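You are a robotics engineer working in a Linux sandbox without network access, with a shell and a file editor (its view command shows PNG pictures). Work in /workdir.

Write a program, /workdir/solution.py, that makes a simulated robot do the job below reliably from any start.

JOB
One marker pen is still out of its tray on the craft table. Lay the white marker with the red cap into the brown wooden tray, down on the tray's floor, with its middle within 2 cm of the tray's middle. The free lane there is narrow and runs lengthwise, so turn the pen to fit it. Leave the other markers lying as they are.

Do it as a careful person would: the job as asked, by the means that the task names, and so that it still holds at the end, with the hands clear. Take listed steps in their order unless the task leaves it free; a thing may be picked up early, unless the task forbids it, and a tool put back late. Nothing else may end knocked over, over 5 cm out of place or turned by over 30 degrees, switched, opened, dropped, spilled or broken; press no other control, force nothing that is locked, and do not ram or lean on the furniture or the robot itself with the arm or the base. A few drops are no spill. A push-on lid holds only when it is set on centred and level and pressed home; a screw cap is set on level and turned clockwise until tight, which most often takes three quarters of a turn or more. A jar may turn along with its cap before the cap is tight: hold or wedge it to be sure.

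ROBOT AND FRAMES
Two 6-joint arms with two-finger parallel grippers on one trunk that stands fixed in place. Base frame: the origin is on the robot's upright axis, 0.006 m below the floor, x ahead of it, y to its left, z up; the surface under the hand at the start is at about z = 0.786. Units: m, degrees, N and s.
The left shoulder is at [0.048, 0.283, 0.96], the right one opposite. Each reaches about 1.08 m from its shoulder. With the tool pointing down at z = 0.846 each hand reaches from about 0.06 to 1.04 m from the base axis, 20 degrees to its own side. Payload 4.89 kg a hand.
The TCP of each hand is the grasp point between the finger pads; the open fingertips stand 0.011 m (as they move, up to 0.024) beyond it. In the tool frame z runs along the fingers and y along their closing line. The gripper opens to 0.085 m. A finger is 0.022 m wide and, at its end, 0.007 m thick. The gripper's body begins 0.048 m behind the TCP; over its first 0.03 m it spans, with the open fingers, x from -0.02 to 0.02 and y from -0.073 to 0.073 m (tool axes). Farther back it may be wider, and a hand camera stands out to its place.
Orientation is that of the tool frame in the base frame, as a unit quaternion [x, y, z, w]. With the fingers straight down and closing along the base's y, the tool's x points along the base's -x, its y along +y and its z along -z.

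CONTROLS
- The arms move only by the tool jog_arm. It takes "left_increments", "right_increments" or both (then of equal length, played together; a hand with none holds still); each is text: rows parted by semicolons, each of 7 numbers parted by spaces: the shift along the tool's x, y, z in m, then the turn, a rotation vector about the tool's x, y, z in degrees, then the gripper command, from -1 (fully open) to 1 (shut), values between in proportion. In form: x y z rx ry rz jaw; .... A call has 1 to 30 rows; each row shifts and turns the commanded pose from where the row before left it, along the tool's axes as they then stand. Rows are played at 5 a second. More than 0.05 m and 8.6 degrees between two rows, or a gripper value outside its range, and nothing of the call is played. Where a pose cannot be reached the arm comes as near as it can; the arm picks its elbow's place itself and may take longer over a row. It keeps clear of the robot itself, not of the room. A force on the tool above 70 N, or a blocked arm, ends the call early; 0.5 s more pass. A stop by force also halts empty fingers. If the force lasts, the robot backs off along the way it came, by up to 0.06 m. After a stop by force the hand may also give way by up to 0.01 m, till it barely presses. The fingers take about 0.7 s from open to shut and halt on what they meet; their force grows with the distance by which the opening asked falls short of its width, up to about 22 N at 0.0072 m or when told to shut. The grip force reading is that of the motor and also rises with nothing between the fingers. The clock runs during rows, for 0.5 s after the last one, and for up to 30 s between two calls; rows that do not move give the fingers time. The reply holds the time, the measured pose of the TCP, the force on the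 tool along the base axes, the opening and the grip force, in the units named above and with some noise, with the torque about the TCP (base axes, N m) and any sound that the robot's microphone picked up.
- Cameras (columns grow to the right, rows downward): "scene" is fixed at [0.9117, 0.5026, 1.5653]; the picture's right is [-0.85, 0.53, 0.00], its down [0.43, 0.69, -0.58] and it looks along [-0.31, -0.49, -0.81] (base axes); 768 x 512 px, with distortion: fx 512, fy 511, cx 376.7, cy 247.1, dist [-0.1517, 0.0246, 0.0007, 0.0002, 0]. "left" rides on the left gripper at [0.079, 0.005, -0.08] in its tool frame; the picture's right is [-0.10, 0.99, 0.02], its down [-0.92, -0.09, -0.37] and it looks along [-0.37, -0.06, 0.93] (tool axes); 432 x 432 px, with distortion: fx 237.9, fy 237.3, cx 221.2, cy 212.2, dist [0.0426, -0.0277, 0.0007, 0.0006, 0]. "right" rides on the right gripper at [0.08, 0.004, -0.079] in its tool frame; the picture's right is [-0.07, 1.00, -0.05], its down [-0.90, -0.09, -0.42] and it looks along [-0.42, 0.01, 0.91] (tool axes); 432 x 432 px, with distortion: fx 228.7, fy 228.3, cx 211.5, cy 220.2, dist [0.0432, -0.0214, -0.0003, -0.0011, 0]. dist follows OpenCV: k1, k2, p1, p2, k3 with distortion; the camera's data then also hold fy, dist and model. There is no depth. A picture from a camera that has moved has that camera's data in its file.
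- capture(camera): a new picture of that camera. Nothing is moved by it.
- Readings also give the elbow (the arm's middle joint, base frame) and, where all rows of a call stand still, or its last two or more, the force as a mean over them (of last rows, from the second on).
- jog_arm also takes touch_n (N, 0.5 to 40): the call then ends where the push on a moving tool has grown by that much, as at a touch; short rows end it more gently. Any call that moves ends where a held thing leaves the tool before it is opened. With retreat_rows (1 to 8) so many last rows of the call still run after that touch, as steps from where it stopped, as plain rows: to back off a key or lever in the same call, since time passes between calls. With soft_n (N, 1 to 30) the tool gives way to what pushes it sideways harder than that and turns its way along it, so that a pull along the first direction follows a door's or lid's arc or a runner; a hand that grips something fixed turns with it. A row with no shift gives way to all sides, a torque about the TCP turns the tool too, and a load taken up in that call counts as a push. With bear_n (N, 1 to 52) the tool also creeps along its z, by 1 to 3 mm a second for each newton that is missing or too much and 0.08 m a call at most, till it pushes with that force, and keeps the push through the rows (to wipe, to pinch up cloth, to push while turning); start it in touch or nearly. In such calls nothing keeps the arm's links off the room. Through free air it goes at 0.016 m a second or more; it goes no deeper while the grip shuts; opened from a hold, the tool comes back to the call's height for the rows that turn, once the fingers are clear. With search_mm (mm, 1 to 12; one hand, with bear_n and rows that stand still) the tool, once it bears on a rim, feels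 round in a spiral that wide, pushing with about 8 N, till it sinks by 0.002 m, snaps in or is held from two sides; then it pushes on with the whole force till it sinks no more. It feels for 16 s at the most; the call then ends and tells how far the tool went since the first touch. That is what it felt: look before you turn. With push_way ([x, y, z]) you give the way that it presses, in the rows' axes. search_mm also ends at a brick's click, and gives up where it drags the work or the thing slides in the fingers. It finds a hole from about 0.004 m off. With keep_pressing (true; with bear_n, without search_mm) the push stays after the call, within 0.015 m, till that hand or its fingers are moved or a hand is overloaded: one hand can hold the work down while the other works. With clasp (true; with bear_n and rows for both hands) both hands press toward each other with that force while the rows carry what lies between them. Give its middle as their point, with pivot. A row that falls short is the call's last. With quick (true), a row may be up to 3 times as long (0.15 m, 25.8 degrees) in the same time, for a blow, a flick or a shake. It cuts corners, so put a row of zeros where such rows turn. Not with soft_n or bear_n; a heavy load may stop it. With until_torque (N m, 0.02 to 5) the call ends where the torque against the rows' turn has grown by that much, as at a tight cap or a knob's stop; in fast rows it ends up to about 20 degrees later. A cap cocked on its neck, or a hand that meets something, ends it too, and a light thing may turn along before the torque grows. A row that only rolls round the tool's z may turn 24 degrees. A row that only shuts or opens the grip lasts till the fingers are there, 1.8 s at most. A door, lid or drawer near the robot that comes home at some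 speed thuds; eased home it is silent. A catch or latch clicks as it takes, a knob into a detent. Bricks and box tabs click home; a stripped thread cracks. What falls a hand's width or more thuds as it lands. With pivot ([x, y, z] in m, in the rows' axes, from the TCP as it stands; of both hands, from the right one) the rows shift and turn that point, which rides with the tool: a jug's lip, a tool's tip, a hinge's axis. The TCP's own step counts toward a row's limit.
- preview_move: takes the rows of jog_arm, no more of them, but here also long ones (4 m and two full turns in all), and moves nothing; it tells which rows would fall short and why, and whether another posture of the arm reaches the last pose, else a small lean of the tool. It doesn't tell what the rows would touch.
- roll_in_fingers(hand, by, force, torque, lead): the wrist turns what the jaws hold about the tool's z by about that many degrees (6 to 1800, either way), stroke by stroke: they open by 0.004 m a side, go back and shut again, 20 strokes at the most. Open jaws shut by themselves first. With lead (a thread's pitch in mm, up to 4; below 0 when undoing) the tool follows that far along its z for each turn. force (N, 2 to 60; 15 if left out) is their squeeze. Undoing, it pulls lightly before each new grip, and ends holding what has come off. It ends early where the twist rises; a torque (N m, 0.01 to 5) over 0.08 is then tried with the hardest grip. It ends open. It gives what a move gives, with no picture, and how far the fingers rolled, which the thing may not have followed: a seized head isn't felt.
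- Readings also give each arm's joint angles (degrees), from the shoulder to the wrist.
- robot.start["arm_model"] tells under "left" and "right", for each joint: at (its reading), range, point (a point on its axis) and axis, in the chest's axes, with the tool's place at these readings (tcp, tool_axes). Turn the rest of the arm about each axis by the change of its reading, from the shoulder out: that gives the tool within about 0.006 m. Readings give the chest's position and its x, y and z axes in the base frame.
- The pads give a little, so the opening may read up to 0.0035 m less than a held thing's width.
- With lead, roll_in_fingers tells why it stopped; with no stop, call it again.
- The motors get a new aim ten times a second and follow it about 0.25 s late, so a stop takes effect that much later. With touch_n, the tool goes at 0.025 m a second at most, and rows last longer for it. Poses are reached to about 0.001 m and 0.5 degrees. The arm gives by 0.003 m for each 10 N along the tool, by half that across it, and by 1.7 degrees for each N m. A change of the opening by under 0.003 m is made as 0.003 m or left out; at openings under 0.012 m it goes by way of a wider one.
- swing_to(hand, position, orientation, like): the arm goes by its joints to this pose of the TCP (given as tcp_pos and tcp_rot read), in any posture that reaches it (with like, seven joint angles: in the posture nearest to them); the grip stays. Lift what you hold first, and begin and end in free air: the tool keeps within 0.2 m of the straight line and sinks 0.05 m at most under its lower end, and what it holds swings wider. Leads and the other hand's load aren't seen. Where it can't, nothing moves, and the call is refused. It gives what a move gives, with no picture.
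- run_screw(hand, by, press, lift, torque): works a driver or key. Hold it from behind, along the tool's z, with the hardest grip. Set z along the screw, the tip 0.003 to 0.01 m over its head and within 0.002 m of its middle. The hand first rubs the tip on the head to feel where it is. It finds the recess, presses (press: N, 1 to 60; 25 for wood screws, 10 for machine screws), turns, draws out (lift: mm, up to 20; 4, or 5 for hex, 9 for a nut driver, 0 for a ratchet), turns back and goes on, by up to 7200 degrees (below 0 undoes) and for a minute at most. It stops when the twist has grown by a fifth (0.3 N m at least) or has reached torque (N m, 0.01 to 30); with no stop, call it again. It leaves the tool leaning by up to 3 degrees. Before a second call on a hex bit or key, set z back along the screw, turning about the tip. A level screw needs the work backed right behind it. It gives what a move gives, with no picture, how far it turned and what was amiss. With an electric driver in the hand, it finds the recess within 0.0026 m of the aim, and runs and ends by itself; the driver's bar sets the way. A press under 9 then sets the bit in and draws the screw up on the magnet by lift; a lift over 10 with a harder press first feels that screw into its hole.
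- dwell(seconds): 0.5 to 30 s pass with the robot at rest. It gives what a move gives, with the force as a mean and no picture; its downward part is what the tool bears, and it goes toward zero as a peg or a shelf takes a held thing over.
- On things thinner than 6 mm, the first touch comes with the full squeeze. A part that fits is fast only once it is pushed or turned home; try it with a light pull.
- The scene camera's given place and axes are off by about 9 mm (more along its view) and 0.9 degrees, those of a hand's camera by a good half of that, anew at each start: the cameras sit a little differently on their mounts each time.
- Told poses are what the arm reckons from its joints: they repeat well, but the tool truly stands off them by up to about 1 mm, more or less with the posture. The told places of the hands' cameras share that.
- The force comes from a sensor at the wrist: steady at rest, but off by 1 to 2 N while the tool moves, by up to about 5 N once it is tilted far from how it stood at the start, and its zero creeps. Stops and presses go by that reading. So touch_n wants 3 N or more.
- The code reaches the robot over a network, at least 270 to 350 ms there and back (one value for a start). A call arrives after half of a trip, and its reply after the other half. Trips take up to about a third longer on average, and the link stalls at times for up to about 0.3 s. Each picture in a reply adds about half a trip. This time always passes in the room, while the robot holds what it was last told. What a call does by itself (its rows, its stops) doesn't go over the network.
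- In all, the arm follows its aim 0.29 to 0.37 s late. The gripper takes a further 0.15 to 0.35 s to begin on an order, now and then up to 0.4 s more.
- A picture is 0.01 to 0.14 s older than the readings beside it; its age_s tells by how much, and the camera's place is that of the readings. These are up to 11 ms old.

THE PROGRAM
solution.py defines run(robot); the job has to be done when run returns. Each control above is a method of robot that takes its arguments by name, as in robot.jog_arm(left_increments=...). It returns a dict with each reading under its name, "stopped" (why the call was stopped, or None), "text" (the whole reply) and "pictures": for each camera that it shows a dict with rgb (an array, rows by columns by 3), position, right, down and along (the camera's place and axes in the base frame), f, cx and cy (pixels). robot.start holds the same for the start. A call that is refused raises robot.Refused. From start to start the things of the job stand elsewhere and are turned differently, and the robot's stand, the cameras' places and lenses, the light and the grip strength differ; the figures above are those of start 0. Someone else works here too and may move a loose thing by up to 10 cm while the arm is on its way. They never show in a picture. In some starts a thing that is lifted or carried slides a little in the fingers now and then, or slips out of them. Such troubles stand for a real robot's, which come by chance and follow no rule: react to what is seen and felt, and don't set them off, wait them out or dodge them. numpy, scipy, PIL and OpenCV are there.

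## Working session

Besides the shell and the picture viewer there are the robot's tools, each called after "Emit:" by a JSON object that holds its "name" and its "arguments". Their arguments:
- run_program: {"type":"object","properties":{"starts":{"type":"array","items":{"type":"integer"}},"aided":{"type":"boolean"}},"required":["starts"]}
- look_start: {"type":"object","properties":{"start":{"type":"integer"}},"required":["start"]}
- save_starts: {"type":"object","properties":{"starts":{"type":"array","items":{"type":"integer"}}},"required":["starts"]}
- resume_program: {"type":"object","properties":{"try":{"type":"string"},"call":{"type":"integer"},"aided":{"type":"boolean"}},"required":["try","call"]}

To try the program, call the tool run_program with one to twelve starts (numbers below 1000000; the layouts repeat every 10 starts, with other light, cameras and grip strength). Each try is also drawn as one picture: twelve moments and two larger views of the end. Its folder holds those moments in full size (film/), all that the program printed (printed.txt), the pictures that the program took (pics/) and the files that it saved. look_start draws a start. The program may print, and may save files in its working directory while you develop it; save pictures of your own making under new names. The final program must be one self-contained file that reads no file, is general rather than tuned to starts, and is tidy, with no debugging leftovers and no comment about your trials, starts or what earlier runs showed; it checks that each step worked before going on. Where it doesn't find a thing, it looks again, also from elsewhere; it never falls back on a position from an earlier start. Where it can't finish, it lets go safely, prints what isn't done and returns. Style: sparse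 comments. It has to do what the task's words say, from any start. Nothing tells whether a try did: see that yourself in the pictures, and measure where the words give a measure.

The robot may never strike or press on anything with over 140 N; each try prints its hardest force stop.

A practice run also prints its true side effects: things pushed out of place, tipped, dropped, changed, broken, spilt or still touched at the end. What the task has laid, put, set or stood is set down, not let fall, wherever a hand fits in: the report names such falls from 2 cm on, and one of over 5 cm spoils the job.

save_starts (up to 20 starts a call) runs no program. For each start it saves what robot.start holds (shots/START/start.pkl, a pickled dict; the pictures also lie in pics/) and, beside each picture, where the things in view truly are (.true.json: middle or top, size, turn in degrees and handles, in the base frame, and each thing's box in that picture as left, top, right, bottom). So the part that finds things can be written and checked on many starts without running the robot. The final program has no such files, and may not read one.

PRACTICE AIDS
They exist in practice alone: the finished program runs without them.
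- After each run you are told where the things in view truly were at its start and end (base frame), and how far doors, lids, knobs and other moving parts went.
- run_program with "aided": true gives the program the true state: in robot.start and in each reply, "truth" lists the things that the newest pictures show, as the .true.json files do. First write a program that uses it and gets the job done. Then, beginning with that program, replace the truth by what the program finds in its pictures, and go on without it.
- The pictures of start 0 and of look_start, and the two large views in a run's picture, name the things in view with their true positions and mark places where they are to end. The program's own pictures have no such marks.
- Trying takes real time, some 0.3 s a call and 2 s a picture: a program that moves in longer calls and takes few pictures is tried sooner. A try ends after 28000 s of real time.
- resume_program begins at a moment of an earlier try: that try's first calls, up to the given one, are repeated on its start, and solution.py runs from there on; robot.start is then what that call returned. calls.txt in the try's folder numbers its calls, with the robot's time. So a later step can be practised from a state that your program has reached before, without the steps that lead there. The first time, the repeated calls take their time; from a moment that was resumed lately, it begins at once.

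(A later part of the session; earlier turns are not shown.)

```bash
cd /workdir && wc -l vis.py ctl.py devtail.py && cat vis.py
```

```text
  363 vis.py
  450 ctl.py
   29 devtail.py
  842 total
"""Lay the red-capped marker into the free lane of the wooden tray."""
from collections import namedtuple

import cv2
import numpy as np
from scipy import ndimage
from scipy.optimize import least_squares
from scipy.spatial.transform import Rotation

PEN_HALF, PEN_RADIUS, CAP_LENGTH = 0.068, 0.007, 0.040
CAP_MIDDLE = PEN_HALF - CAP_LENGTH / 2
RIM_HALF_LENGTH, RIM_HALF_WIDTH, RIM_HEIGHT, TRAY_FLOOR = 0.099, 0.058, 0.019, 0.004
LANE_HALF = 0.033
TABLE_ABOUT = 0.786
MIN_MARKER, MIN_TRAY = 0.2, 0.35
OPEN, RELEASE_OPEN, GRASP_OPENINGS = 0.085, 0.022, (0.042, 0.032, 0.024)
# TCP heights over the table.
PARK_HEIGHT, TRAVEL_HEIGHT, LOOK_HEIGHT, CARRY_HEIGHT = 0.30, 0.17, 0.125, 0.062
SIDE = {"left": 1, "right": -1}
UP = np.array([0.0, 0.0, 1.0])

# A pen's yaw points to its cap, the tray's along its length.
Thing = namedtuple("Thing", "pos yaw")


def heading(yaw):
    return np.array([np.cos(yaw), np.sin(yaw), 0.0])


def across(yaw):
    return heading(yaw + np.pi / 2)


def wrap(angle, period=2 * np.pi):
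    return (angle + period / 2) % period - period / 2


def at_height(point, z):
    return np.array([point[0], point[1], z])


def gap(a, b):
    return float(np.hypot(a[0] - b[0], a[1] - b[1]))


def relative(points, thing):
    """Offsets of points along and across a thing."""
    return (points - thing.pos) @ heading(thing.yaw), (points - thing.pos) @ across(thing.yaw)


def outside(points, thing, half_length, half_width):
    """How far points lie outside a rectangle about a thing; negative within it."""
    u, v = relative(points, thing)
    return np.maximum(np.abs(u) - half_length, np.abs(v) - half_width)


def span(half, step):
    n = int(round(half / step))
    return np.arange(-n, n + 1) * step


def lattice(*axes):
    return np.stack(np.meshgrid(*axes, indexing="ij"), -1).reshape(-1, len(axes))


# ---------------------------------------------------------------- seeing

def project(pic, points):
    """Pixel columns and rows of points, and whether the lens model holds there."""
    d = points - pic["position"]
    depth = np.maximum(d @ pic["along"], 1e-3)
    x, y = d @ pic["right"] / depth, d @ pic["down"] / depth
    k1, k2, p1, p2, k3 = pic.get("dist", np.zeros(5))
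    r2 = np.minimum(x * x + y * y, 2.2)
    gain = 1 + r2 * (k1 + r2 * (k2 + r2 * k3))
    col = pic["cx"] + pic["f"] * (x * gain + 2 * p1 * x * y + p2 * (r2 + 2 * x * x))
    row = pic["cy"] + pic.get("fy", pic["f"]) * (y * gain + p1 * (r2 + 2 * y * y) + 2 * p2 * x * y)
    return col, row, r2 < 2.2


class TopView:
    """A picture resampled on the level plane through `centre`, columns along `yaw`."""

    def __init__(self, pic, centre, half_u, half_v, res, yaw=0.0):
        self.centre, self.res = np.asarray(centre, float), res
        self.u, self.v = span(half_u, res), span(half_v, res)
        self.points = self.centre + self.u[None, :, None] * heading(yaw) + self.v[:, None, None] * across(yaw)
        col, row, valid = project(pic, self.points)
        col, row = (np.where(valid, a, -9).astype(np.float32) for a in (col, row))
        clear = pic.get("clear", np.ones(pic["rgb"].shape[:2], np.uint8))
        self.seen = cv2.remap(clear, col, row, cv2.INTER_NEAREST).astype(np.float32)
        rgb = cv2.remap(pic["rgb"].astype(np.float32), col, row, cv2.INTER_LINEAR,
                        borderMode=cv2.BORDER_REPLICATE)
        r, self.light, self.blue = np.moveaxis(np.log(rgb + 25), -1, 0)
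        self.red = r - self.light
        self.white = 1.25 * self.blue - r

    def blur(self, layer, sigma):
        return cv2.GaussianBlur(np.ascontiguousarray(layer), (0, 0), sigma / self.res)

    def sample(self, layer, poses, points):
        """Values at model `points` (u, v) for each of `poses` (x, y, yaw), in an unturned view."""
        c, s = np.cos(poses[:, 2:]), np.sin(poses[:, 2:])
        x = poses[:, :1] + c * points[:, 0] - s * points[:, 1] - self.centre[0] - self.u[0]
        y = poses[:, 1:2] + s * points[:, 0] + c * points[:, 1] - self.centre[1] - self.v[0]
        return layer[np.clip(np.rint(y / self.res).astype(int), 0, len(self.v) - 1),
                     np.clip(np.rint(x / self.res).astype(int), 0, len(self.u) - 1)]

    def ridge(self, layer, poses, points, side):
        """How far `layer` stands out at `points` over what lies to both sides."""
        left, mid, right = (self.sample(layer, poses, points + [0, v]) for v in (side, 0, -side))
        return mid - 0.75 * np.maximum(left, right) - 0.25 * np.minimum(left, right)


def hand_mask(pic, pos, rot, width, holding):
    """1 where the hand's camera sees past the fingers and the pen that they hold."""
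    clear = np.ones(pic["rgb"].shape[:2], np.uint8)
    tip, inner = tip_reach(width), width / 2
    knuckle = lattice([-0.02, 0.019], [inner, inner + 0.028], [tip - 0.039])
    finger = np.vstack([lattice([-0.012, 0.014], [inner, inner + 0.012], [tip + 0.002]),
                        lattice([-0.012, 0.014], [inner, inner + 0.014], [tip - 0.04])])
    links = np.vstack([knuckle, lattice([-0.02, 0.024], [0.005, inner + 0.05], [-0.09])])
    parts = [part * [1, side, 1] for part in (finger, links) for side in (1, -1)]
    parts.append(lattice([0.03], [-0.06, 0.06], [-0.052, -0.09]))
    if holding:
        parts.append(lattice([-PEN_HALF, PEN_HALF + 0.006], [-0.01, 0.01], [tip - PEN_RADIUS]))
    for part in parts:
        d = pos + rot.apply(part) - pic["position"]
        depth = np.maximum(d @ pic["along"], 0.004)[:, None]
        pixels = pic["f"] * np.c_[d @ pic["right"], d @ pic["down"]] / depth + [pic["cx"], pic["cy"]]
        cv2.fillConvexPoly(clear, cv2.convexHull(pixels.astype(np.int32)), 0)
    return clear


def tip_reach(width):
    """How far the fingertips stand beyond the TCP; they close on an arc."""
    return 0.0244 - 2.3 * (width - 0.01) ** 2


def find_markers(pic, centre, reach, red=True):
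    """White barrels with a red (or else a green or blue) cap, as (score, Thing), best first."""
    view = TopView(pic, centre, reach + 0.12, reach + 0.12, 0.002)
    tint = view.blur(view.red if red else -view.red, 0.002)
    white = view.blur(view.white, 0.002)
    yellow = view.blur(view.light - view.blue, 0.002)
    spots = (view.blur(tint, 0.006) - view.blur(tint, 0.018)) * view.seen * (tint > (0.35 if red else 0))
    rows, cols = np.nonzero((spots == ndimage.maximum_filter(spots, 11)) & (spots > 0.05))
    tries = lattice(span(0.012, 0.003), span(0.012, 0.003), np.radians(np.arange(0, 360, 3)))
    cap = lattice([-0.012, -0.004, 0.004, 0.012], [0.0])
    barrel = lattice(np.linspace(-0.1, -0.03, 8), [0.0])
    found = []
    for k in np.argsort(-spots[rows, cols])[:30]:
        poses = tries + [centre[0] + view.u[cols[k]], centre[1] + view.v[rows[k]], 0]
        colour = view.sample(tint, poses, cap).min(1)
        beyond = view.sample(tint, poses, np.array([[0.036, 0.0]]))[:, 0]
        shaft = view.sample(tint, poses, barrel)
        capped = np.minimum.reduce([view.ridge(tint, poses, cap, 0.017).min(1),
                                    colour - shaft.max(1), 3 * (colour - beyond)])
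        pale = np.sort(view.ridge(white, poses, barrel, 0.015), 1)[:, 1:6].mean(1) - 2 * shaft.std(1)
        cast = np.hypot(view.sample(view.red, poses, barrel).mean(1) - 0.06,
                        view.sample(yellow, poses, barrel).mean(1) - 0.08)
        score = np.sqrt(np.maximum(capped - 0.1, 0) * np.clip(pale, 0, 0.4))
        score *= np.clip((0.3 - cast) / 0.12, 0, 1)
        score *= view.sample(view.seen, poses, np.vstack([cap, barrel])).mean(1) > 0.7
        x, y, yaw = poses[score.argmax()]
        marker = Thing(np.array([x, y, centre[2]]) - CAP_MIDDLE * heading(yaw), yaw)
        found.append((float(score.max()), marker))
    return sorted((f for f in found if f[0] > MIN_MARKER), key=lambda f: -f[0])


def strongest_step(view, profile, low, high):
    """Where `profile` rises most steeply between `low` and `high`, and by how much."""
    slope = ndimage.gaussian_filter1d(profile, 0.001 / view.res, order=1)
    k = np.where((view.u > low) & (view.u < high), slope, -np.inf).argmax()
    near = np.abs(view.u - view.u[k]) < 0.004
    return view.u[k], slope[near].sum()


def band_middles(view, layer, stations, around, slack):
    """For each station along the view, the middle of a pen-wide band in `layer`, and its contrast."""
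    slope = np.gradient(view.blur(layer, 0.001), axis=0)
    middles = []
    for u in stations:
        rise = slope[:, np.abs(view.u - u) < 0.003].mean(1)
        pairs = np.max([np.sqrt(np.maximum(np.roll(rise, n), 0) * np.maximum(-np.roll(rise, -n), 0))
                        for n in range(round(0.005 / view.res), round(0.0095 / view.res))], axis=0)
        pairs[np.abs(view.v - around) > slack] = 0
        middles.append((u, view.v[pairs.argmax()], pairs.max() * 0.003 / view.res))
    return np.reshape(middles, (-1, 3))


def steady_line(middles):
    """Slope and offset of the line that most band middles lie on, and how many do."""
    u, v = middles[middles[:, 2] > 0.05, :2].T
    best = np.zeros(len(u), bool)
    for i, j in zip(*np.triu_indices(len(u), 1)):
        close = np.abs(v - v[i] - (u - u[i]) * (v[j] - v[i]) / (u[j] - u[i])) < 0.0012
        best = close if close.sum() > best.sum() else best
    if best.sum() < 3:
        return 0.0, 0.0, 0
    return (*np.polyfit(u[best], v[best], 1), int(best.sum()))


def pen_marks(pic, pen):
    """Tail, cap edge and cap tip of the red pen, as seen on the level plane through `pen`."""
    for _ in range(2):
        view = TopView(pic, pen.pos, 0.11, 0.022, 0.0005, pen.yaw)
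        slope, offset, count = steady_line(np.vstack([
            band_middles(view, view.white, np.arange(-0.056, 0.02, 0.008), 0, 0.008),
            band_middles(view, view.red, np.arange(0.036, 0.061, 0.006), 0, 0.008)]))
        pen = Thing(pen.pos + offset * across(pen.yaw), pen.yaw + np.arctan(slope))
    view = TopView(pic, pen.pos, 0.12, 0.002, 0.0005, pen.yaw)
    red = view.red.mean(0)
    edge, edge_step = strongest_step(view, red, 0.005, CAP_MIDDLE)
    tip, tip_step = strongest_step(view, -red - 0.2 * view.light.mean(0), CAP_MIDDLE, 0.095)
    tail, tail_step = strongest_step(view, (view.white + 0.2 * view.light).mean(0), edge - 0.125, edge - 0.07)
    if count < 7 or min(edge_step, tip_step) < 0.15 or tail_step < 0.06:
        return None
    return pen.pos + np.outer([tail, edge, tip], heading(pen.yaw))


def fit_pen(sightings):
    """The pen in space from (picture, marks) pairs; gives (Thing, pitch, worst miss)."""
    marks = sightings[-1][1]
    d = marks[2] - marks[0]

    def misses(q):
        axis = np.cos(q[4]) * heading(q[3]) + np.sin(q[4]) * UP
        out = [[0.003 * q[4]]]
        for pic, seen in sightings:
            eye = pic["position"]
            rays = (seen - eye) / np.linalg.norm(seen - eye, axis=1)[:, None]
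            slant = rays @ axis
            # Seen at a slant, the outline of an end lies beyond the end of the axis.
            lean = slant / np.sqrt(1 - slant ** 2)
            along = [-PEN_HALF - 0.003 * abs(lean[0]), PEN_HALF - CAP_LENGTH + 0.003 * lean[1],
                     PEN_HALF + 0.003 * abs(lean[2])]
            out.append(np.cross(q[:3] + np.outer(along, axis) - eye, rays).ravel())
        return np.concatenate(out)

    fit = least_squares(misses, [*(marks[0] + d / 2), np.arctan2(d[1], d[0]), 0.0],
                        x_scale=[1, 1, 1, 15, 15], gtol=1e-12)
    return Thing(fit.x[:3], fit.x[3]), fit.x[4], np.abs(fit.fun[1:]).max()


def find_tray(pic, guess, table, reach, turn):
    """Fit the rim and the two barrels inside it near `guess`; gives (score, Thing)."""
    rim = TopView(pic, at_height(guess.pos, table + RIM_HEIGHT), reach + 0.13, reach + 0.13, 0.001)
    low = TopView(pic, at_height(guess.pos, table + TRAY_FLOOR + PEN_RADIUS), reach + 0.1, reach + 0.1, 0.001)
    gy, gx = np.gradient(rim.blur(rim.light, 0.001))
    inside = ndimage.minimum_filter(rim.seen, 7)
    xx, yy, xy = (rim.blur(g * inside, 0.0025) for g in (gx * gx, gy * gy, gx * gy))
    cos2, sin2 = (xx - yy) / (xx + yy + 0.001), 2 * xy / (xx + yy + 0.001)
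    bright = low.blur(low.blue, 0.0025)
    sides = lattice(span(0.08, 0.016), [-RIM_HALF_WIDTH, RIM_HALF_WIDTH])
    ends = lattice([-RIM_HALF_LENGTH, RIM_HALF_LENGTH], span(0.042, 0.014))
    barrels = lattice(span(0.056, 0.014), [-LANE_HALF, LANE_HALF])

    def evidence(poses):
        def edge(points):
            return (rim.sample(cos2, poses, points) * np.cos(2 * poses[:, 2:])
                    + rim.sample(sin2, poses, points) * np.sin(2 * poses[:, 2:]))
        pale = np.tanh(np.maximum(low.ridge(bright, poses, barrels, 0.012), 0) / 0.6)
        return -edge(sides), edge(ends), pale * low.sample(low.seen, poses, barrels)

    best = np.array([[guess.pos[0], guess.pos[1], guess.yaw]])
    for half, step, half_turn, turn_step in ((reach, 0.005, turn, 4), (0.005, 0.001, 3, 0.5)):
        poses = best + lattice(span(half, step), span(half, step), np.radians(span(half_turn, turn_step)))
        best = poses[[sum(e.sum(1) for e in evidence(poses)).argmax()]]
    shares = [e.sum() / max(view.sample(view.seen, best, points).sum(), 0.4 * len(points))
              for e, view, points in zip(evidence(best), (rim, rim, low), (sides, ends, barrels))]
    return float(min(shares)), Thing(at_height(best[0], table + TRAY_FLOOR), best[0, 2])


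def search_tray(pic, centre, reach, table):
    """The tray anywhere within `reach` of `centre`, found by way of the markers in it."""
    markers = find_markers(pic, at_height(centre, table + TRAY_FLOOR + PEN_RADIUS), reach, red=False)
    fits = [find_tray(pic, marker, table, 0.045, 8) for _, marker in markers[:4]]
    score, tray = max(fits, key=lambda f: f[0], default=(0, None))
    return tray if score > MIN_TRAY else None


def free_lane(pic, tray):
    """The line midway between the two markers in the tray, at the tray's middle."""
    view = TopView(pic, tray.pos + PEN_RADIUS * UP, 0.08, 0.06, 0.0005, tray.yaw)
    lines = []
    for v in (-LANE_HALF, LANE_HALF):
        seen = view.seen[np.abs(view.v - v) < 0.01].min(0)
        stations = [u for u in span(0.06, 0.006) if np.interp(u, view.u, seen) > 0.9]
        lines.append(steady_line(band_middles(view, -view.red, stations, v, 0.013)))
    if min(count for _, _, count in lines) < 5:
        return tray
    slope, offset, _ = np.mean(lines, axis=0)
    return Thing(tray.pos + offset * across(tray.yaw), tray.yaw + np.clip(slope, -0.06, 0.06))


def held_cap(pic, pen):
    """Middle of the gripped pen as its cap shows it, and the cap's length; None if it is not there."""
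    view = TopView(pic, pen.pos, 0.12, 0.03, 0.0005, pen.yaw)
    _, v, contrast = np.median(band_middles(view, view.red, CAP_MIDDLE + span(0.008, 0.004), 0, 0.016), axis=0)
    red = view.red[np.abs(view.v - v) < 0.003].mean(0)
    inside = np.where(np.abs(view.u - CAP_MIDDLE) < 0.03, ndimage.uniform_filter1d(red, 70), -1)
    middle = view.u[inside.argmax()]
    edge, edge_step = strongest_step(view, red, middle - 0.03, middle)
    tip, tip_step = strongest_step(view, -red, middle, middle + 0.03)
    if min(edge_step, tip_step, contrast) < 0.12:
        return None
    return pen.pos + ((edge + tip) / 2 - CAP_MIDDLE) * heading(pen.yaw) + v * across(pen.yaw), tip - edge


def fingers_middle(pic, tips, width):
    """How far to the left of `tips` the picture puts the gap between the open fingertips."""
    view = TopView(pic, tips.pos, 0.025, width / 2 + 0.025, 0.0005, tips.yaw)
    warm = view.blur(view.red + 1.3 * view.light - view.blue, 0.0007)
    rise = np.gradient(warm[:, np.abs(view.u + 0.008) < 0.004].mean(1))
    halves = np.arange(round(0.44 * width / view.res), round(0.58 * width / view.res))
    pairs = np.max([np.minimum(np.roll(rise, n), -np.roll(rise, -n)) for n in halves], axis=0)
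    pairs[np.abs(view.v) > 0.014] = 0
    return view.v[pairs.argmax()] if pairs.max() > 0.04 else None


class TableMap:
    """Distances to the other things and to the table's edge, from pictures of the hand camera."""

    def __init__(self, pics, pen, tray, table):
        half = gap(pen.pos, tray.pos) / 2 + 0.25
        views = [TopView(pic, at_height((pen.pos + tray.pos) / 2, table + 0.02), half, half, 0.003) for pic in pics]
        self.view = views[0]
        to_pen = outside(self.view.points, pen, PEN_HALF, PEN_RADIUS)
        to_tray = outside(self.view.points, tray, RIM_HALF_LENGTH, RIM_HALF_WIDTH)
        known = np.minimum(to_pen, to_tray)
        bare, seen = np.zeros((2, *known.shape), bool)
        for view in views:
            visible = ndimage.minimum_filter(view.seen, 9) > 0
            near = visible & (known > 0.015) & (known < 0.1)
            if near.sum() > 200:
                seen |= visible
                bare |= visible & self.like_table(view, near)
        labels, _ = ndimage.label(ndimage.binary_opening(bare, iterations=3))
        top = np.ones(known.shape, np.uint8)
        if labels.any():
            largest = labels == np.bincount(labels[labels > 0]).argmax()
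            hull = cv2.convexHull(cv2.findNonZero(largest.astype(np.uint8)))
            top = cv2.fillConvexPoly(np.zeros_like(top), hull, 1)
        self.to_edge = ndimage.distance_transform_edt(np.pad(top, 1))[1:-1, 1:-1] * self.view.res
        things = ndimage.binary_opening(seen & ~bare & (known > 0.012) & (self.to_edge > 0.012))
        things[0, 0] = True
        self.to_things = ndimage.distance_transform_edt(~things) * self.view.res

    @staticmethod
    def like_table(view, near):
        rgb = np.exp(np.dstack([view.red + view.light, view.light, view.blue])) - 24
        total = rgb.sum(2)
        chroma = (rgb[..., 0] - rgb[..., 1] + 1j * (rgb[..., 1] - rgb[..., 2])) / total
        sample = near & (total > np.percentile(total[near], 40))
        ratio = chroma / complex(np.median(chroma[sample].real), np.median(chroma[sample].imag))
        return (np.abs(np.angle(ratio)) < 0.45) & (np.abs(ratio) > 0.5) & (total > 0.33 * np.median(total[sample]))

    def room(self, poses, points):
        return self.view.sample(self.to_things, poses, points).min(1)

    def inland(self, poses):
        return self.view.sample(self.to_edge, poses, np.zeros((1, 2)))[:, 0]
```

```bash
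cd /workdir && cat ctl.py devtail.py show.py
```

```text
# ---------------------------------------------------------------- moving

class Setback(Exception):
    """A step did not work; the job is taken up again from a fresh look."""


def pointing_down(yaw):
    return Rotation.from_matrix(np.column_stack([heading(yaw), -across(yaw), -UP]))


class Arm:
    """One arm with its tool pointing down; `yaw` is that of the tool's x, the camera's side."""

    def __init__(self, robot, name):
        self.robot, self.name, self.side = robot, name, SIDE[name]
        self.state = dict(robot.start)
        self.base = np.add(robot.start["chest position"], robot.start["arm_model"][name]["point"][0])
        self.opening = OPEN
        self.camera_shift = np.zeros(3)
        self.calibrated = False
        self.pictures = []

    @property
    def pos(self):
        return np.array(self.state[self.name + "_tcp_pos"])

    @property
    def rot(self):
        return Rotation.from_quat(self.state[self.name + "_tcp_rot"])

    @property
    def yaw(self):
        x = self.rot.apply([1, 0, 0])
        return np.arctan2(x[1], x[0])

    @property
    def width(self):
        return self.state[self.name + "_width"]

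    @property
    def holding(self):
        return self.opening == 0 and 0.008 < self.width < 0.018

    def reach(self, z):
        """How far from the arm's base axis the TCP gets at this height."""
        stretch = np.sqrt(0.816 ** 2 - (z + 0.242 - self.base[2]) ** 2)
        return np.hypot(stretch + 0.1, 0.133)

    def slack(self, point, z):
        return self.reach(z) - gap(point, self.base)

    def within_reach(self, point):
        out = at_height(point - self.base, 0)
        far = np.linalg.norm(out)
        return point + out * (np.clip(far, 0.27, self.reach(point[2]) - 0.004) / far - 1)

    def easy_yaw(self, point):
        """The yaw at which the wrist's last joint stands in the middle of its range."""
        d = point - self.base
        return np.pi + np.arctan2(d[1], d[0]) + self.side * np.arcsin(min(1, 0.133 / gap(point, self.base)))

    def twist(self, point, yaw):
        return wrap(yaw - self.easy_yaw(point))

    def turn_to(self, point, yaw):
        """The turn to this pose that stays within the wrist's range."""
        return (self.easy_yaw(point) + self.twist(point, yaw)
                - self.easy_yaw(self.pos) - self.twist(self.pos, self.yaw))

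    def play(self, rows, **options):
        jaw = 1 - 2 * self.opening / OPEN
        text = ";".join(" ".join(f"{value:.5f}" for value in (*row, jaw)) for row in rows)
        self.state.update(self.robot.jog_arm(**{self.name + "_increments": text}, **options))
        return self.state["stopped"]

    def follow(self, route, step, **options):
        """Go along rows of (x, y, z, turn), easing in and out; gives the reason if it was stopped."""
        legs = np.diff(route, axis=0)
        effort = np.maximum(np.linalg.norm(legs[:, :3], axis=1) / step, np.abs(legs[:, 3]) / np.radians(7))
        effort = np.r_[0, np.cumsum(effort + 1e-6)]
        count = int(np.ceil(effort[-1]))
        stops = np.r_[np.arange(count) + 0.5, count] * effort[-1] / count
        rows, pos, rot = [], self.pos, self.rot
        for *point, turn in np.transpose([np.interp(stops, effort, column) for column in route.T]):
            next_rot = pointing_down(self.yaw + turn)
            rows.append([*rot.inv().apply(point - pos), *(rot.inv() * next_rot).as_rotvec(degrees=True)])
            pos, rot = np.array(point), next_rot
        for k in range(0, len(rows), 30):
            stopped = self.play(rows[k:k + 30], **options)
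            if stopped:
                return stopped
        return None

    def line(self, point, yaw=None):
        return np.array([[*self.pos, 0.0], [*point, 0.0 if yaw is None else self.turn_to(point, yaw)]])

    def travel(self, route, step):
        was_holding = self.holding
        stopped = self.follow(route, step)
        if was_holding and not self.holding:
            raise Setback("the marker slipped out of the fingers")
        if stopped or np.linalg.norm(route[-1, :3] - self.pos) > 0.01:
            raise Setback(f"the {self.name} hand did not get to its place")

    def move(self, point, yaw=None, step=0.04):
        self.travel(self.line(point, yaw), step)

    def rise(self, z):
        """Straight up, and only then inward if the arm is too short for that height."""
        if self.pos[2] < z - 0.01:
            top = self.within_reach(at_height(self.pos, z))
            if gap(top, self.pos) > 0.002 and z - self.pos[2] > 0.04:
                self.move(self.pos + 0.035 * UP, step=0.015)
            self.move(top, step=0.025)

    def feel_down(self, point, yaw):
        """Sink slowly toward `point`, getting over it early; tells whether something was touched."""
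        first, last = self.line(point, yaw)
        over = [*last[:2], 0.8 * first[2] + 0.2 * last[2], last[3]]
        return self.follow(np.array([first, over, last]), 0.0025, touch_n=3.5) is not None

    def grip(self, opening):
        self.opening = opening
        self.play([np.zeros(6)])

    def look(self):
        pic = dict(self.robot.capture(camera=self.name)["pictures"][self.name])
        pic["position"] = pic["position"] + self.rot.apply(self.camera_shift)
        pic["clear"] = hand_mask(pic, self.pos, self.rot, self.width, self.holding)
        self.pictures.append((pic, self.rot))
        return pic

    def shift_camera(self, shift):
        """Correct the camera's place in the tool frame, also in the pictures already taken."""
        self.camera_shift += shift
        for pic, rot in self.pictures:
            pic["position"] = pic["position"] + rot.apply(shift)


# ---------------------------------------------------------------- the job

class Job:
    def __init__(self, robot):
        self.robot = robot
        self.arms = [Arm(robot, name) for name in SIDE]
        self.arm = None
        self.table, self.table_felt = TABLE_ABOUT, False
        self.pen = self.tray = None
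        self.decoys = []
        self.tray_pictures, self.pen_pictures = [], []
        self.cap_side = 0.0
        self.held_at = np.zeros(3)

    def note(self, pic, centre=(0.65, 0.0), reach=0.9):
        """Take from a picture the rough place of whatever is still missing."""
        if self.pen is None:
            found = find_markers(pic, at_height(centre, self.table + PEN_RADIUS), reach)
            self.pen = next((pen for score, pen in found if score > 0.27 and self.worth_a_look(pen)), None)
        if self.tray is None:
            self.tray = search_tray(pic, centre, reach, self.table)
        return self.pen is not None and self.tray is not None

    def worth_a_look(self, pen):
        return (pen.pos[0] > 0.2 and any(arm.slack(pen.pos, self.table) > -0.12 for arm in self.arms)
                and sum(gap(pen.pos, decoy) < 0.03 for decoy in self.decoys) < 2)

    def scene(self):
        return self.robot.capture(camera="scene")["pictures"]["scene"]

    def search(self):
        if (self.pen is not None and self.tray is not None) or self.note(self.scene()):
            return
        for arm in self.arms:
            self.park(arm)
            if self.note(self.scene()):
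                return
        for arm in reversed(self.arms):
            for x, y in ((0.42, 0.3), (0.42, 0.0), (0.66, 0.0), (0.66, 0.3), (0.6, 0.6)):
                arm.move(np.array([x, arm.side * y, self.table + PARK_HEIGHT - 0.03]), np.pi)
                if self.note(arm.look(), arm.pos, 0.4) or self.note(self.scene()):
                    return
            self.park(arm)
        raise Setback(f"the {'marker' if self.pen is None else 'tray'} is nowhere to be seen")

    def park(self, arm):
        place = np.array([0.36, arm.side * 0.58, self.table + PARK_HEIGHT])
        if np.linalg.norm(place - arm.pos) > 0.02:
            arm.rise(self.table + PARK_HEIGHT - 0.05)
            arm.opening = OPEN
            arm.move(place, np.pi, 0.048)

    def choose_arm(self):
        """An arm that reaches both pen and tray, or else the one nearest to the pen."""
        z = self.table + CARRY_HEIGHT
        slack = {arm: min(arm.slack(self.pen.pos, z), arm.slack(self.tray.pos, z)) for arm in self.arms}
        if max(slack.values()) < 0:
            self.arm = max(self.arms, key=lambda arm: arm.slack(self.pen.pos, z))
        elif self.arm is None or slack[self.arm] < 0:
            self.arm = max(slack, key=slack.get)
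        for arm in self.arms:
            if arm is not self.arm:
                self.park(arm)

    def survey_tray(self):
        """Look at the tray, and at the way to it, from above."""
        arm = self.arm
        way = at_height(self.pen.pos - self.tray.pos, 0)
        yaw = np.pi + wrap(np.arctan2(way[1], way[0]) + np.pi / 2, np.pi)
        arm.rise(self.table + LOOK_HEIGHT)
        arm.opening = OPEN
        for share in (0.2, 0.0):
            arm.move(arm.within_reach(at_height(self.tray.pos + share * way, self.table + TRAVEL_HEIGHT)), yaw)
            pic = arm.look()
            tray = search_tray(pic, self.tray.pos, 0.25, self.table)
            if tray is not None:
                self.tray, self.tray_pictures = tray, [pic]
                LOG("survey", tray)
                return
        self.tray = None
        raise Setback("the tray is not where it was last seen")

    def grasp_yaw(self, pen):
        """The cap goes to the camera's side unless that is awkward for the wrist."""
        def effort(flip):
            strain = max(0, abs(self.arm.twist(pen.pos, pen.yaw + flip)) - np.radians(140))
            return abs(self.arm.turn_to(pen.pos, pen.yaw + flip)) + 0.7 * flip + 15 * strain
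        return pen.yaw + min((0, np.pi), key=effort)

    def sight_pen(self, reach):
        """Look for the pen about its last place; gives the picture and the pen's marks in it, or None."""
        pic = self.arm.look()
        for _, pen in find_markers(pic, self.pen.pos, reach)[:3]:
            marks = pen_marks(pic, pen)
            if marks is not None:
                self.pen = Thing((marks[0] + marks[2]) / 2, pen.yaw)
                return pic, marks
        return None

    def measure_pen(self):
        """Fix the pen in space from two sides, ending right over it."""
        arm = self.arm
        arm.rise(self.table + LOOK_HEIGHT)
        arm.opening = OPEN
        side = np.copysign(1, relative(self.tray.pos, self.pen)[1])
        for offset, height in ((0.05, 0.0), (-0.06, 0.05), (0.06, 0.0)):
            aside = at_height(self.pen.pos + side * offset * across(self.pen.yaw), self.table + TRAVEL_HEIGHT)
            arm.move(arm.within_reach(aside + height * UP), self.grasp_yaw(self.pen))
            first = self.sight_pen(0.2)
            if first is None:
                continue
            arm.move(arm.within_reach(at_height(self.pen.pos, self.table + LOOK_HEIGHT)), self.grasp_yaw(self.pen))
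            second = self.sight_pen(0.15)
            if second is None:
                continue
            pen, pitch, miss = fit_pen([first, second])
            LOG("measure", pen, pitch, miss)
            if miss < 0.004 and -0.03 < pen.pos[2] - self.table < 0.06:
                self.pen, self.pitch, self.pen_pictures = pen, pitch, [first[0], second[0]]
                return
        self.decoys.append(self.pen.pos)
        self.pen = None
        raise Setback("the marker is not where it was last seen")

    def table_map(self):
        return TableMap(self.tray_pictures + self.pen_pictures, self.pen, self.tray, self.table)

    def choose_grasp(self):
        """Where along the barrel, and how wide open, the fingers come down clear of other things."""
        pen, surroundings = self.pen, self.table_map()

        def merit(option):
            along, opening = option
            tips = lattice(along + span(0.011, 0.011), np.outer([1, -1], opening / 2 + np.r_[0, 0.008]).ravel())
            points = pen.pos + np.outer(tips[:, 0], heading(pen.yaw)) + np.outer(tips[:, 1], across(pen.yaw))
            u, v = relative(points, self.tray)
            room = min(surroundings.room(np.array([[*pen.pos[:2], pen.yaw]]), tips)[0],
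                       np.abs(outside(points, self.tray, RIM_HALF_LENGTH, RIM_HALF_WIDTH)).min() - 0.003,
                       np.maximum(np.abs(u) - PEN_HALF, np.abs(np.abs(v) - LANE_HALF) - PEN_RADIUS).min())
            return min(room, 0.008) + 0.1 * opening - 0.08 * abs(along)
        return max(lattice([0, 0.012, -0.012, -0.024, -0.036], GRASP_OPENINGS), key=merit)

    def pick(self):
        arm, pen, yaw = self.arm, self.pen, self.grasp_yaw(self.pen)
        along, arm.opening = self.choose_grasp()
        grasp = pen.pos + along * (heading(pen.yaw) + np.sin(self.pitch) * UP)
        arm.move(grasp + 0.047 * UP, yaw, 0.025)
        pic, seen = self.check_still(pen)
        grasp += relative(seen.pos, pen)[1] * across(pen.yaw)
        if not arm.calibrated:
            error = fingers_middle(pic, Thing(arm.pos - tip_reach(arm.width) * UP, yaw), arm.width)
            LOG("fingers", error)
            grasp -= (error or 0.0) * across(yaw)
        depth = tip_reach(arm.opening) - PEN_RADIUS - (0.003 if arm.calibrated else 0.02)
        touched = arm.feel_down(grasp + depth * UP, yaw)
        ground = arm.pos[2] - tip_reach(arm.opening)
        if touched:
            arm.move(at_height(arm.pos, ground + tip_reach(2 * PEN_RADIUS) + 0.0012))
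        pic, seen = self.check_still(seen)
        LOG("touch", touched, ground, seen, along, arm.opening)
        error = ground + PEN_RADIUS - seen.pos[2]
        if not arm.calibrated:
            if not touched or abs(error) > 0.016:
                raise Setback("the fingers did not meet the table beside the marker")
            if not self.table_felt:
                self.table, self.table_felt = ground, True
            arm.shift_camera([0, 0, -error])
            seen = Thing(seen.pos + error * UP, seen.yaw)
        self.pen = seen
        self.cap_side = wrap(pen.yaw - yaw)
        self.held_at = arm.rot.inv().apply(seen.pos - arm.pos) * [1, 0, 1]
        arm.grip(0)
        if not arm.holding:
            raise Setback("the fingers did not close on the marker")
        self.check_hold(arm.look())

    def check_still(self, pen):
        sighting = self.sight_pen(0.12)
        if sighting is not None:
            seen = fit_pen([sighting])[0]
            along, aside = relative(seen.pos, pen)
            if abs(aside) < 0.005 and abs(along) < 0.015 and abs(wrap(seen.yaw - pen.yaw)) < 0.12:
                return sighting[0], seen
        raise Setback("the marker is not where it was measured")

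    def check_hold(self, pic):
        """See how the pen sits in the fingers; as it lies midway between them, this also trues the camera."""
        arm = self.arm
        cap = held_cap(pic, Thing(arm.pos + arm.rot.apply(self.held_at), arm.yaw + self.cap_side))
        if cap is None:
            raise Setback("the marker is not seen in the fingers")
        x, y, _ = arm.rot.inv().apply(cap[0] - arm.pos)
        LOG("hold", x, y, cap[1])
        self.held_at[0] = x
        if not arm.calibrated:
            arm.shift_camera([0, -y, 0])
            arm.calibrated = True

    def plan_carry(self, goal):
        """A low way to `goal` that keeps over the table and clear of things; a high one if there is none."""
        arm, surroundings = self.arm, self.table_map()
        body = np.vstack([lattice(self.held_at[0] + span(PEN_HALF, 0.017), [0.0]), lattice([0.0], [-0.03, 0.03])])
        s = np.linspace(0, 1, 41)
        plans = []
        for yaw in (goal.yaw, goal.yaw + np.pi):
            if abs(arm.twist(goal.pos, yaw)) > np.radians(150):
                continue
            way = arm.within_reach(at_height(goal.pos - self.held_at[0] * heading(yaw), arm.pos[2])) - arm.pos
            aside, turn = across(np.arctan2(way[1], way[0])), arm.turn_to(goal.pos, yaw)
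            for bulge in span(0.09, 0.03):
                points = arm.pos + np.outer(s, way) + np.outer(bulge * np.sin(np.pi * s), aside)
                points = np.array([arm.within_reach(point) for point in points])
                for begin, end in ((0, 0.6), (0, 0.2), (0.3, 0.7), (0.6, 1)):
                    turns = turn * np.clip((s - begin) / (end - begin), 0, 1)
                    poses = np.c_[points[:, :2], arm.yaw + turns]
                    room = surroundings.room(poses, body)
                    cost = (30 * max(0, 0.025 - room[2:].min()) + 20 * np.maximum(0, 0.04 - room).mean()
                            + 3 * np.maximum(0, 0.09 - surroundings.inland(poses)).mean()
                            + 0.3 * abs(bulge) + 0.03 * abs(turn) + 0.02 * abs(end - 0.6))
                    plans.append((cost, room[2:].min(), np.c_[points, turns], bulge, begin, end))
        _, room, route, *info = min(plans, key=lambda plan: plan[0])
        LOG("carry", room, info, np.degrees(route[-1, 3]))
        if room < 0.012:
            high = route + [0, 0, LOOK_HEIGHT - CARRY_HEIGHT, 0]
            high[:, :3] = [arm.within_reach(point) for point in high[:, :3]]
            route = np.vstack([route[0], high, route[-1]])
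        return route

    def sight_tray(self, pic, reach):
        score, tray = find_tray(pic, self.tray, self.table, reach, 300 * reach)
        LOG("tray", score, tray)
        if score > MIN_TRAY:
            self.tray = tray
        return score > MIN_TRAY

    def tool_pose_for(self, place):
        """The TCP's place and yaw that put the held pen down at `place`."""
        yaw = self.arm.yaw + wrap(place.yaw - self.arm.yaw, np.pi)
        return place.pos + PEN_RADIUS * UP - pointing_down(yaw).apply(self.held_at), yaw

    def line_up(self):
        """Bring the pen over the free lane, as both show in one picture; gives the lane."""
        arm = self.arm
        for _ in range(4):
            pic = arm.look()
            self.check_hold(pic)
            if not self.sight_tray(pic, 0.03) and not self.sight_tray(pic, 0.12):
                break
            lane = free_lane(pic, self.tray)
            point, yaw = self.tool_pose_for(lane)
            along, aside = relative(arm.pos, Thing(point, yaw))
            LOG("lane", lane, along, aside)
            if abs(aside) < 0.004 and abs(along) < 0.01 and abs(wrap(yaw - arm.yaw)) < 0.05:
                return lane
            arm.move(arm.within_reach(at_height(point, arm.pos[2])), yaw, 0.015)
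        self.tray_pictures = []
        raise Setback("the free lane is not seen under the hand")

    def set_down(self, place):
        arm = self.arm
        point, yaw = self.tool_pose_for(place)
        touched = arm.feel_down(point - 0.005 * UP, yaw)
        LOG("down", touched, arm.pos - point)
        self.let_go()

    def let_go(self):
        arm = self.arm
        arm.move(arm.pos + 0.0008 * UP)
        arm.grip(RELEASE_OPEN)
        arm.move(arm.pos + 0.035 * UP, step=0.01)

    def place(self):
        arm = self.arm
        self.sight_tray(self.tray_pictures[0], 0.02)
        arm.move(at_height(arm.pos, self.table + CARRY_HEIGHT), step=0.012)
        arm.travel(self.plan_carry(self.tray), 0.03)
        self.set_down(self.line_up())

    def work(self):
        self.search()
        self.choose_arm()
        if not self.tray_pictures:
            self.survey_tray()
        self.measure_pen()
        if gap(self.pen.pos, self.tray.pos) < 0.1 and self.sight_tray(self.pen_pictures[-1], 0.05):
            LOG("verify", self.pen.pos - self.tray.pos, self.pitch)
            if gap(self.pen.pos, self.tray.pos) < 0.014 and self.pen.pos[2] - self.tray.pos[2] < 0.013:
                return True
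        self.pick()
        try:
            self.place()
        finally:
            self.pen = Thing(at_height(self.arm.pos, self.table + 0.011), self.arm.yaw + self.cap_side)
        return False


def run(robot):
    job = Job(robot)
    job.note(robot.start["pictures"]["scene"])
    for _ in range(8):
        try:
            if job.work():
                print("The red marker lies in the tray.")
                return
        except Setback as setback:
            print(f"Trying again: {setback}.")
            LOG("SETBACK", setback)
            if job.arm.holding:
                return


import pickle as _pk
_LOG = []
_run = run
np.set_printoptions(precision=4, suppress=True, legacy="1.25")
def LOG(*a):
    _LOG.append(("log", " ".join(f"{x:.4f}" if isinstance(x, float) else f"{x.pos} {np.degrees(x.yaw):.1f}" if isinstance(x, Thing) else str(x) for x in a), None))
class _Proxy:
    def __init__(s, r): s._r = r; s.start = r.start; s.Refused = r.Refused; _LOG.append(("start", {}, dict(r.start)))
    def __getattr__(s, n):
        def f(**k):
            out = getattr(s._r, n)(**k); _LOG.append((n, k, out)); return out
        return f
def run(robot):
    try: _run(_Proxy(robot))
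    finally: _pk.dump(_LOG, open("log.pkl", "wb"))
_tm = Job.table_map
def _table_map(self):
    m = _tm(self)
    v = [TopView(p, m.view.centre, m.view.u[-1], m.view.u[-1], 0.003) for p in self.tray_pictures + self.pen_pictures]
    im = np.zeros((*m.to_edge.shape, 3), np.uint8)
    for w in v:
        im[w.seen > 0] = (np.exp(np.dstack([w.blue, w.light, w.red + w.light])) - 25).clip(0, 255)[w.seen > 0]
    cv2.drawContours(im, cv2.findContours((m.to_things == 0).astype("u1"), 1, 1)[0], -1, (0, 0, 255))
    cv2.drawContours(im, cv2.findContours((m.to_edge > 0).astype("u1"), 1, 1)[0], -1, (0, 255, 0))
    cv2.imwrite("map.png", im)
    return m
Job.table_map = _table_map
import pickle,sys,numpy as np,glob
def short(T):
    p=[t for t in T if t['name']=='marker pen'];tr=[t for t in T if t['name']=='game piece tray inside']
    return ' '.join(f"pen {t['centre']} y{t['yaw']:.0f} t{t['tilt']}" for t in p[:1])+' '.join(f" tray {t['top']} {t['yaw']:.0f}" for t in tr)
if __name__=='__main__':
  mode=sys.argv[1]
  for d in sys.argv[2:]:
    print('==',d);last=None;t=0
    for i,(n,k,o) in enumerate(pickle.load(open(d+'/log.pkl','rb'))):
        if n=='log':
            if 'l' in mode or k.startswith('SETB'): print('    ',k)
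        elif n=='jog_arm':
            h=list(k)[0].split('_')[0];t=o['t']
            if 'j' in mode: print(i,t,h[0],o[h+'_tcp_pos'],'w',o[h+'_width'],'Fz',o[h+'_wrist_force'][2],(o['stopped'] or '')[11:60],[x for x in o['text'].split('\n') if 'sound' in x or 'heard' in x] or '')
        elif o.get('truth') and 't' in mode:
            s=short(o['truth'])
            if s!=last: print('  ',i,t,s)
            last=s
```

```bash
cd /workdir && python show.py lt runs/007_start0 runs/007_start10 runs/007_start12 runs/007_start44 | cut -c1-170
```

```text
== runs/007_start0
   0 0 pen [0.706, -0.162, 0.793] y110 t0 tray [0.901, 0.155, 0.79] 115
     survey [0.9025 0.1514 0.79  ] 25.5
     measure [ 0.7052 -0.1671  0.7883] 109.6 0.0094 0.0006
   11 16.5 pen [0.622, -0.185, 0.793] y109 t0 tray [0.901, 0.155, 0.79] 115
     SETBACK the marker is not where it was measured
     measure [ 0.6215 -0.19    0.7891] 108.7 0.0169 0.0006
     fingers 0.0005
     touch True 0.7863 [ 0.6232 -0.1921  0.7872] 108.9 0.0000 0.0420
   27 35.9 pen [0.621, -0.185, 0.793] y109 t0 tray [0.901, 0.155, 0.79] 115
     hold -0.0028 -0.0005 0.0420
     tray 0.7687 [0.9045 0.1524 0.7903] 25.5
     carry 0.1231 [-0.03, 0, 0.6] -83.2116
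     SETBACK the marker slipped out of the fingers
   36 45.5 pen [0.772, -0.057, 0.793] y46 t0 tray [0.901, 0.155, 0.79] 115
     measure [ 0.7661 -0.0605  0.7877] 46.2 -0.0231 0.0011
     touch True 0.7865 [ 0.767  -0.0616  0.7934] 46.5 0.0000 0.0420
   47 59.6 pen [0.772, -0.056, 0.793] y46 t0 tray [0.901, 0.155, 0.79] 115
     hold -0.0007 -0.0005 0.0420
     tray 0.7687 [0.9045 0.1524 0.7903] 25.5
     carry 0.0865 [0.0, 0, 0.6] -20.9129
   53 65.5 pen [0.911, 0.157, 0.828] y25 t0 tray [0.901, 0.155, 0.79] 115
     hold -0.0007 -0.0005 0.0420
     tray 0.7983 [0.8975 0.1564 0.7903] 24.0
     lane [0.8982 0.1548 0.7903] 24.9 0.0055 -0.0039
     down True [ 0.0007 -0.0012  0.0007]
   64 79.7 pen [0.905, 0.157, 0.797] y25 t0 tray [0.901, 0.155, 0.79] 115
     measure [0.9001 0.1568 0.7983] 24.9 0.0243 0.0004
     tray 0.8470 [0.8985 0.1574 0.7903] 25.5
     verify [ 0.0016 -0.0007  0.008 ] 0.0243
== runs/007_start10
   0 0 pen [0.706, -0.162, 0.793] y110 t0 tray [0.901, 0.156, 0.79] 115
     survey [0.9013 0.1523 0.79  ] 25.5
     measure [ 0.7018 -0.1632  0.7971] 109.6 -0.0089 0.0003
   12 16.7 pen [0.645, -0.23, 0.793] y108 t0 tray [0.901, 0.156, 0.79] 115
     SETBACK the marker is not where it was measured
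     measure [ 0.6411 -0.2313  0.7974] 107.7 -0.0027 0.0005
     fingers 0.0050
     touch True 0.7860 [ 0.641  -0.2316  0.7971] 107.9 0.0000 0.0420
   28 34.9 pen [0.646, -0.229, 0.793] y108 t0 tray [0.901, 0.156, 0.79] 115
     hold -0.0004 -0.0050 0.0420
     tray 0.7235 [0.9023 0.1563 0.79  ] 25.5
     carry 0.0942 [0.0, 0, 0.6] -82.2262
     SETBACK the marker slipped out of the fingers
   37 42.4 pen [0.671, -0.193, 0.793] y92 t0 tray [0.901, 0.156, 0.79] 115
     measure [ 0.6717 -0.1938  0.7938] 92.0 0.0016 0.0010
     touch True 0.7860 [ 0.6714 -0.1941  0.7926] 91.9 0.0000 0.0420
   48 55.0 pen [0.672, -0.193, 0.793] y92 t0 tray [0.901, 0.156, 0.79] 115
     hold -0.0006 0.0005 0.0420
     tray 0.7235 [0.9023 0.1563 0.79  ] 25.5
     carry 0.0966 [0.0, 0, 0.6] -66.7686
   54 61.7 pen [0.904, 0.157, 0.828] y25 t1 tray [0.901, 0.156, 0.79] 115
     hold 0.0001 -0.0000 0.0415
     tray 0.8081 [0.9043 0.1593 0.79  ] 24.5
     lane [0.9052 0.1573 0.79  ] 24.8 -0.0021 0.0004
     down True [0.0004 0.0001 0.0013]
   65 74.5 pen [0.906, 0.157, 0.797] y25 t0 tray [0.901, 0.156, 0.79] 115
     measure [0.9058 0.1567 0.7987] 24.4 0.0116 0.0006
     tray 0.8213 [0.9013 0.1563 0.79  ] 25.5
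     verify [0.0045 0.0004 0.0088] 0.0116
== runs/007_start12
   0 0 pen [0.767, -0.666, 0.796] y156 t0 tray [0.736, -0.375, 0.793] -149
     survey [ 0.732  -0.3701  0.79  ] 120.5
     measure [ 0.7637 -0.66    0.7957] 156.1 -0.0076 0.0004
   12 19.3 pen [0.721, -0.748, 0.796] y156 t0 tray [0.736, -0.375, 0.793] -149
     SETBACK the marker is not where it was measured
     measure [ 0.7177 -0.7418  0.7973] 155.7 0.0034 0.0009
     fingers -0.0040
     touch True 0.7896 [ 0.7182 -0.7428  0.7963] 155.5 0.0000 0.0420
   28 37.7 pen [0.721, -0.748, 0.797] y156 t0 tray [0.736, -0.375, 0.793] -149
     hold -0.0017 0.0045 0.0410
     tray 0.7989 [ 0.731  -0.3751  0.7936] 120.5
     carry 0.0255 [0.0, 0.3, 0.7] -35.0144
   34 44.0 pen [0.733, -0.379, 0.836] y121 t1 tray [0.736, -0.375, 0.793] -149
     hold -0.0025 -0.0005 0.0415
     tray 0.7871 [ 0.73   -0.3701  0.7936] 120.5
     lane [ 0.7321 -0.3689  0.7936] 120.8 -0.0060 0.0045
   39 46.0 pen [0.733, -0.372, 0.836] y121 t0 tray [0.736, -0.375, 0.793] -149
     hold -0.0022 0.0000 0.0415
     tray 0.7972 [ 0.731  -0.3701  0.7936] 120.5
     lane [ 0.7323 -0.3694  0.7936] 120.6 0.0008 0.0005
     down True [0.0003 0.0004 0.0001]
   50 59.8 pen [0.735, -0.372, 0.8] y121 t0 tray [0.736, -0.375, 0.793] -149
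     measure [ 0.7327 -0.3677  0.8016] 120.2 0.0049 0.0007
     tray 0.8343 [ 0.733  -0.3721  0.7936] 120.5
     verify [-0.0003  0.0044  0.0081] 0.0049
== runs/007_start44
   0 0 pen [0.38, -0.146, 0.796] y144 t0 tray [0.358, 0.158, 0.793] 33
     survey [0.3569 0.1608 0.79  ] 304.0
     measure [ 0.3806 -0.1454  0.7946] 144.2 -0.0049 0.0005
   14 21.5 pen [0.326, -0.156, 0.796] y144 t0 tray [0.358, 0.158, 0.793] 33
     SETBACK the marker is not where it was measured
     measure [ 0.3258 -0.155   0.7947] 144.5 -0.0033 0.0004
     fingers 0.0000
     touch True 0.7895 [ 0.326  -0.1565  0.7957] 144.6 0.0000 0.0420
   30 39.0 pen [0.325, -0.156, 0.797] y144 t0 tray [0.358, 0.158, 0.793] 33
     hold -0.0005 -0.0000 0.0420
     tray 0.7984 [0.3549 0.1608 0.7935] 304.0
     carry 0.0750 [0.0, 0, 0.6] -20.1088
   36 45.0 pen [0.355, 0.162, 0.834] y124 t1 tray [0.358, 0.158, 0.793] 33
     hold -0.0010 -0.0005 0.0420
     tray 0.7829 [0.3559 0.1598 0.7935] 304.0
     lane [0.3564 0.1602 0.7935] 303.6 0.0012 0.0004
     down True [ 0.001  -0.0005  0.0002]
   47 58.5 pen [0.356, 0.161, 0.8] y124 t0 tray [0.358, 0.158, 0.793] 33
     measure [0.3564 0.1623 0.8029] 123.9 0.0223 0.0008
     tray 0.8311 [0.3579 0.1588 0.7935] 303.5
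     verify [-0.0014  0.0035  0.0095] 0.0223
```

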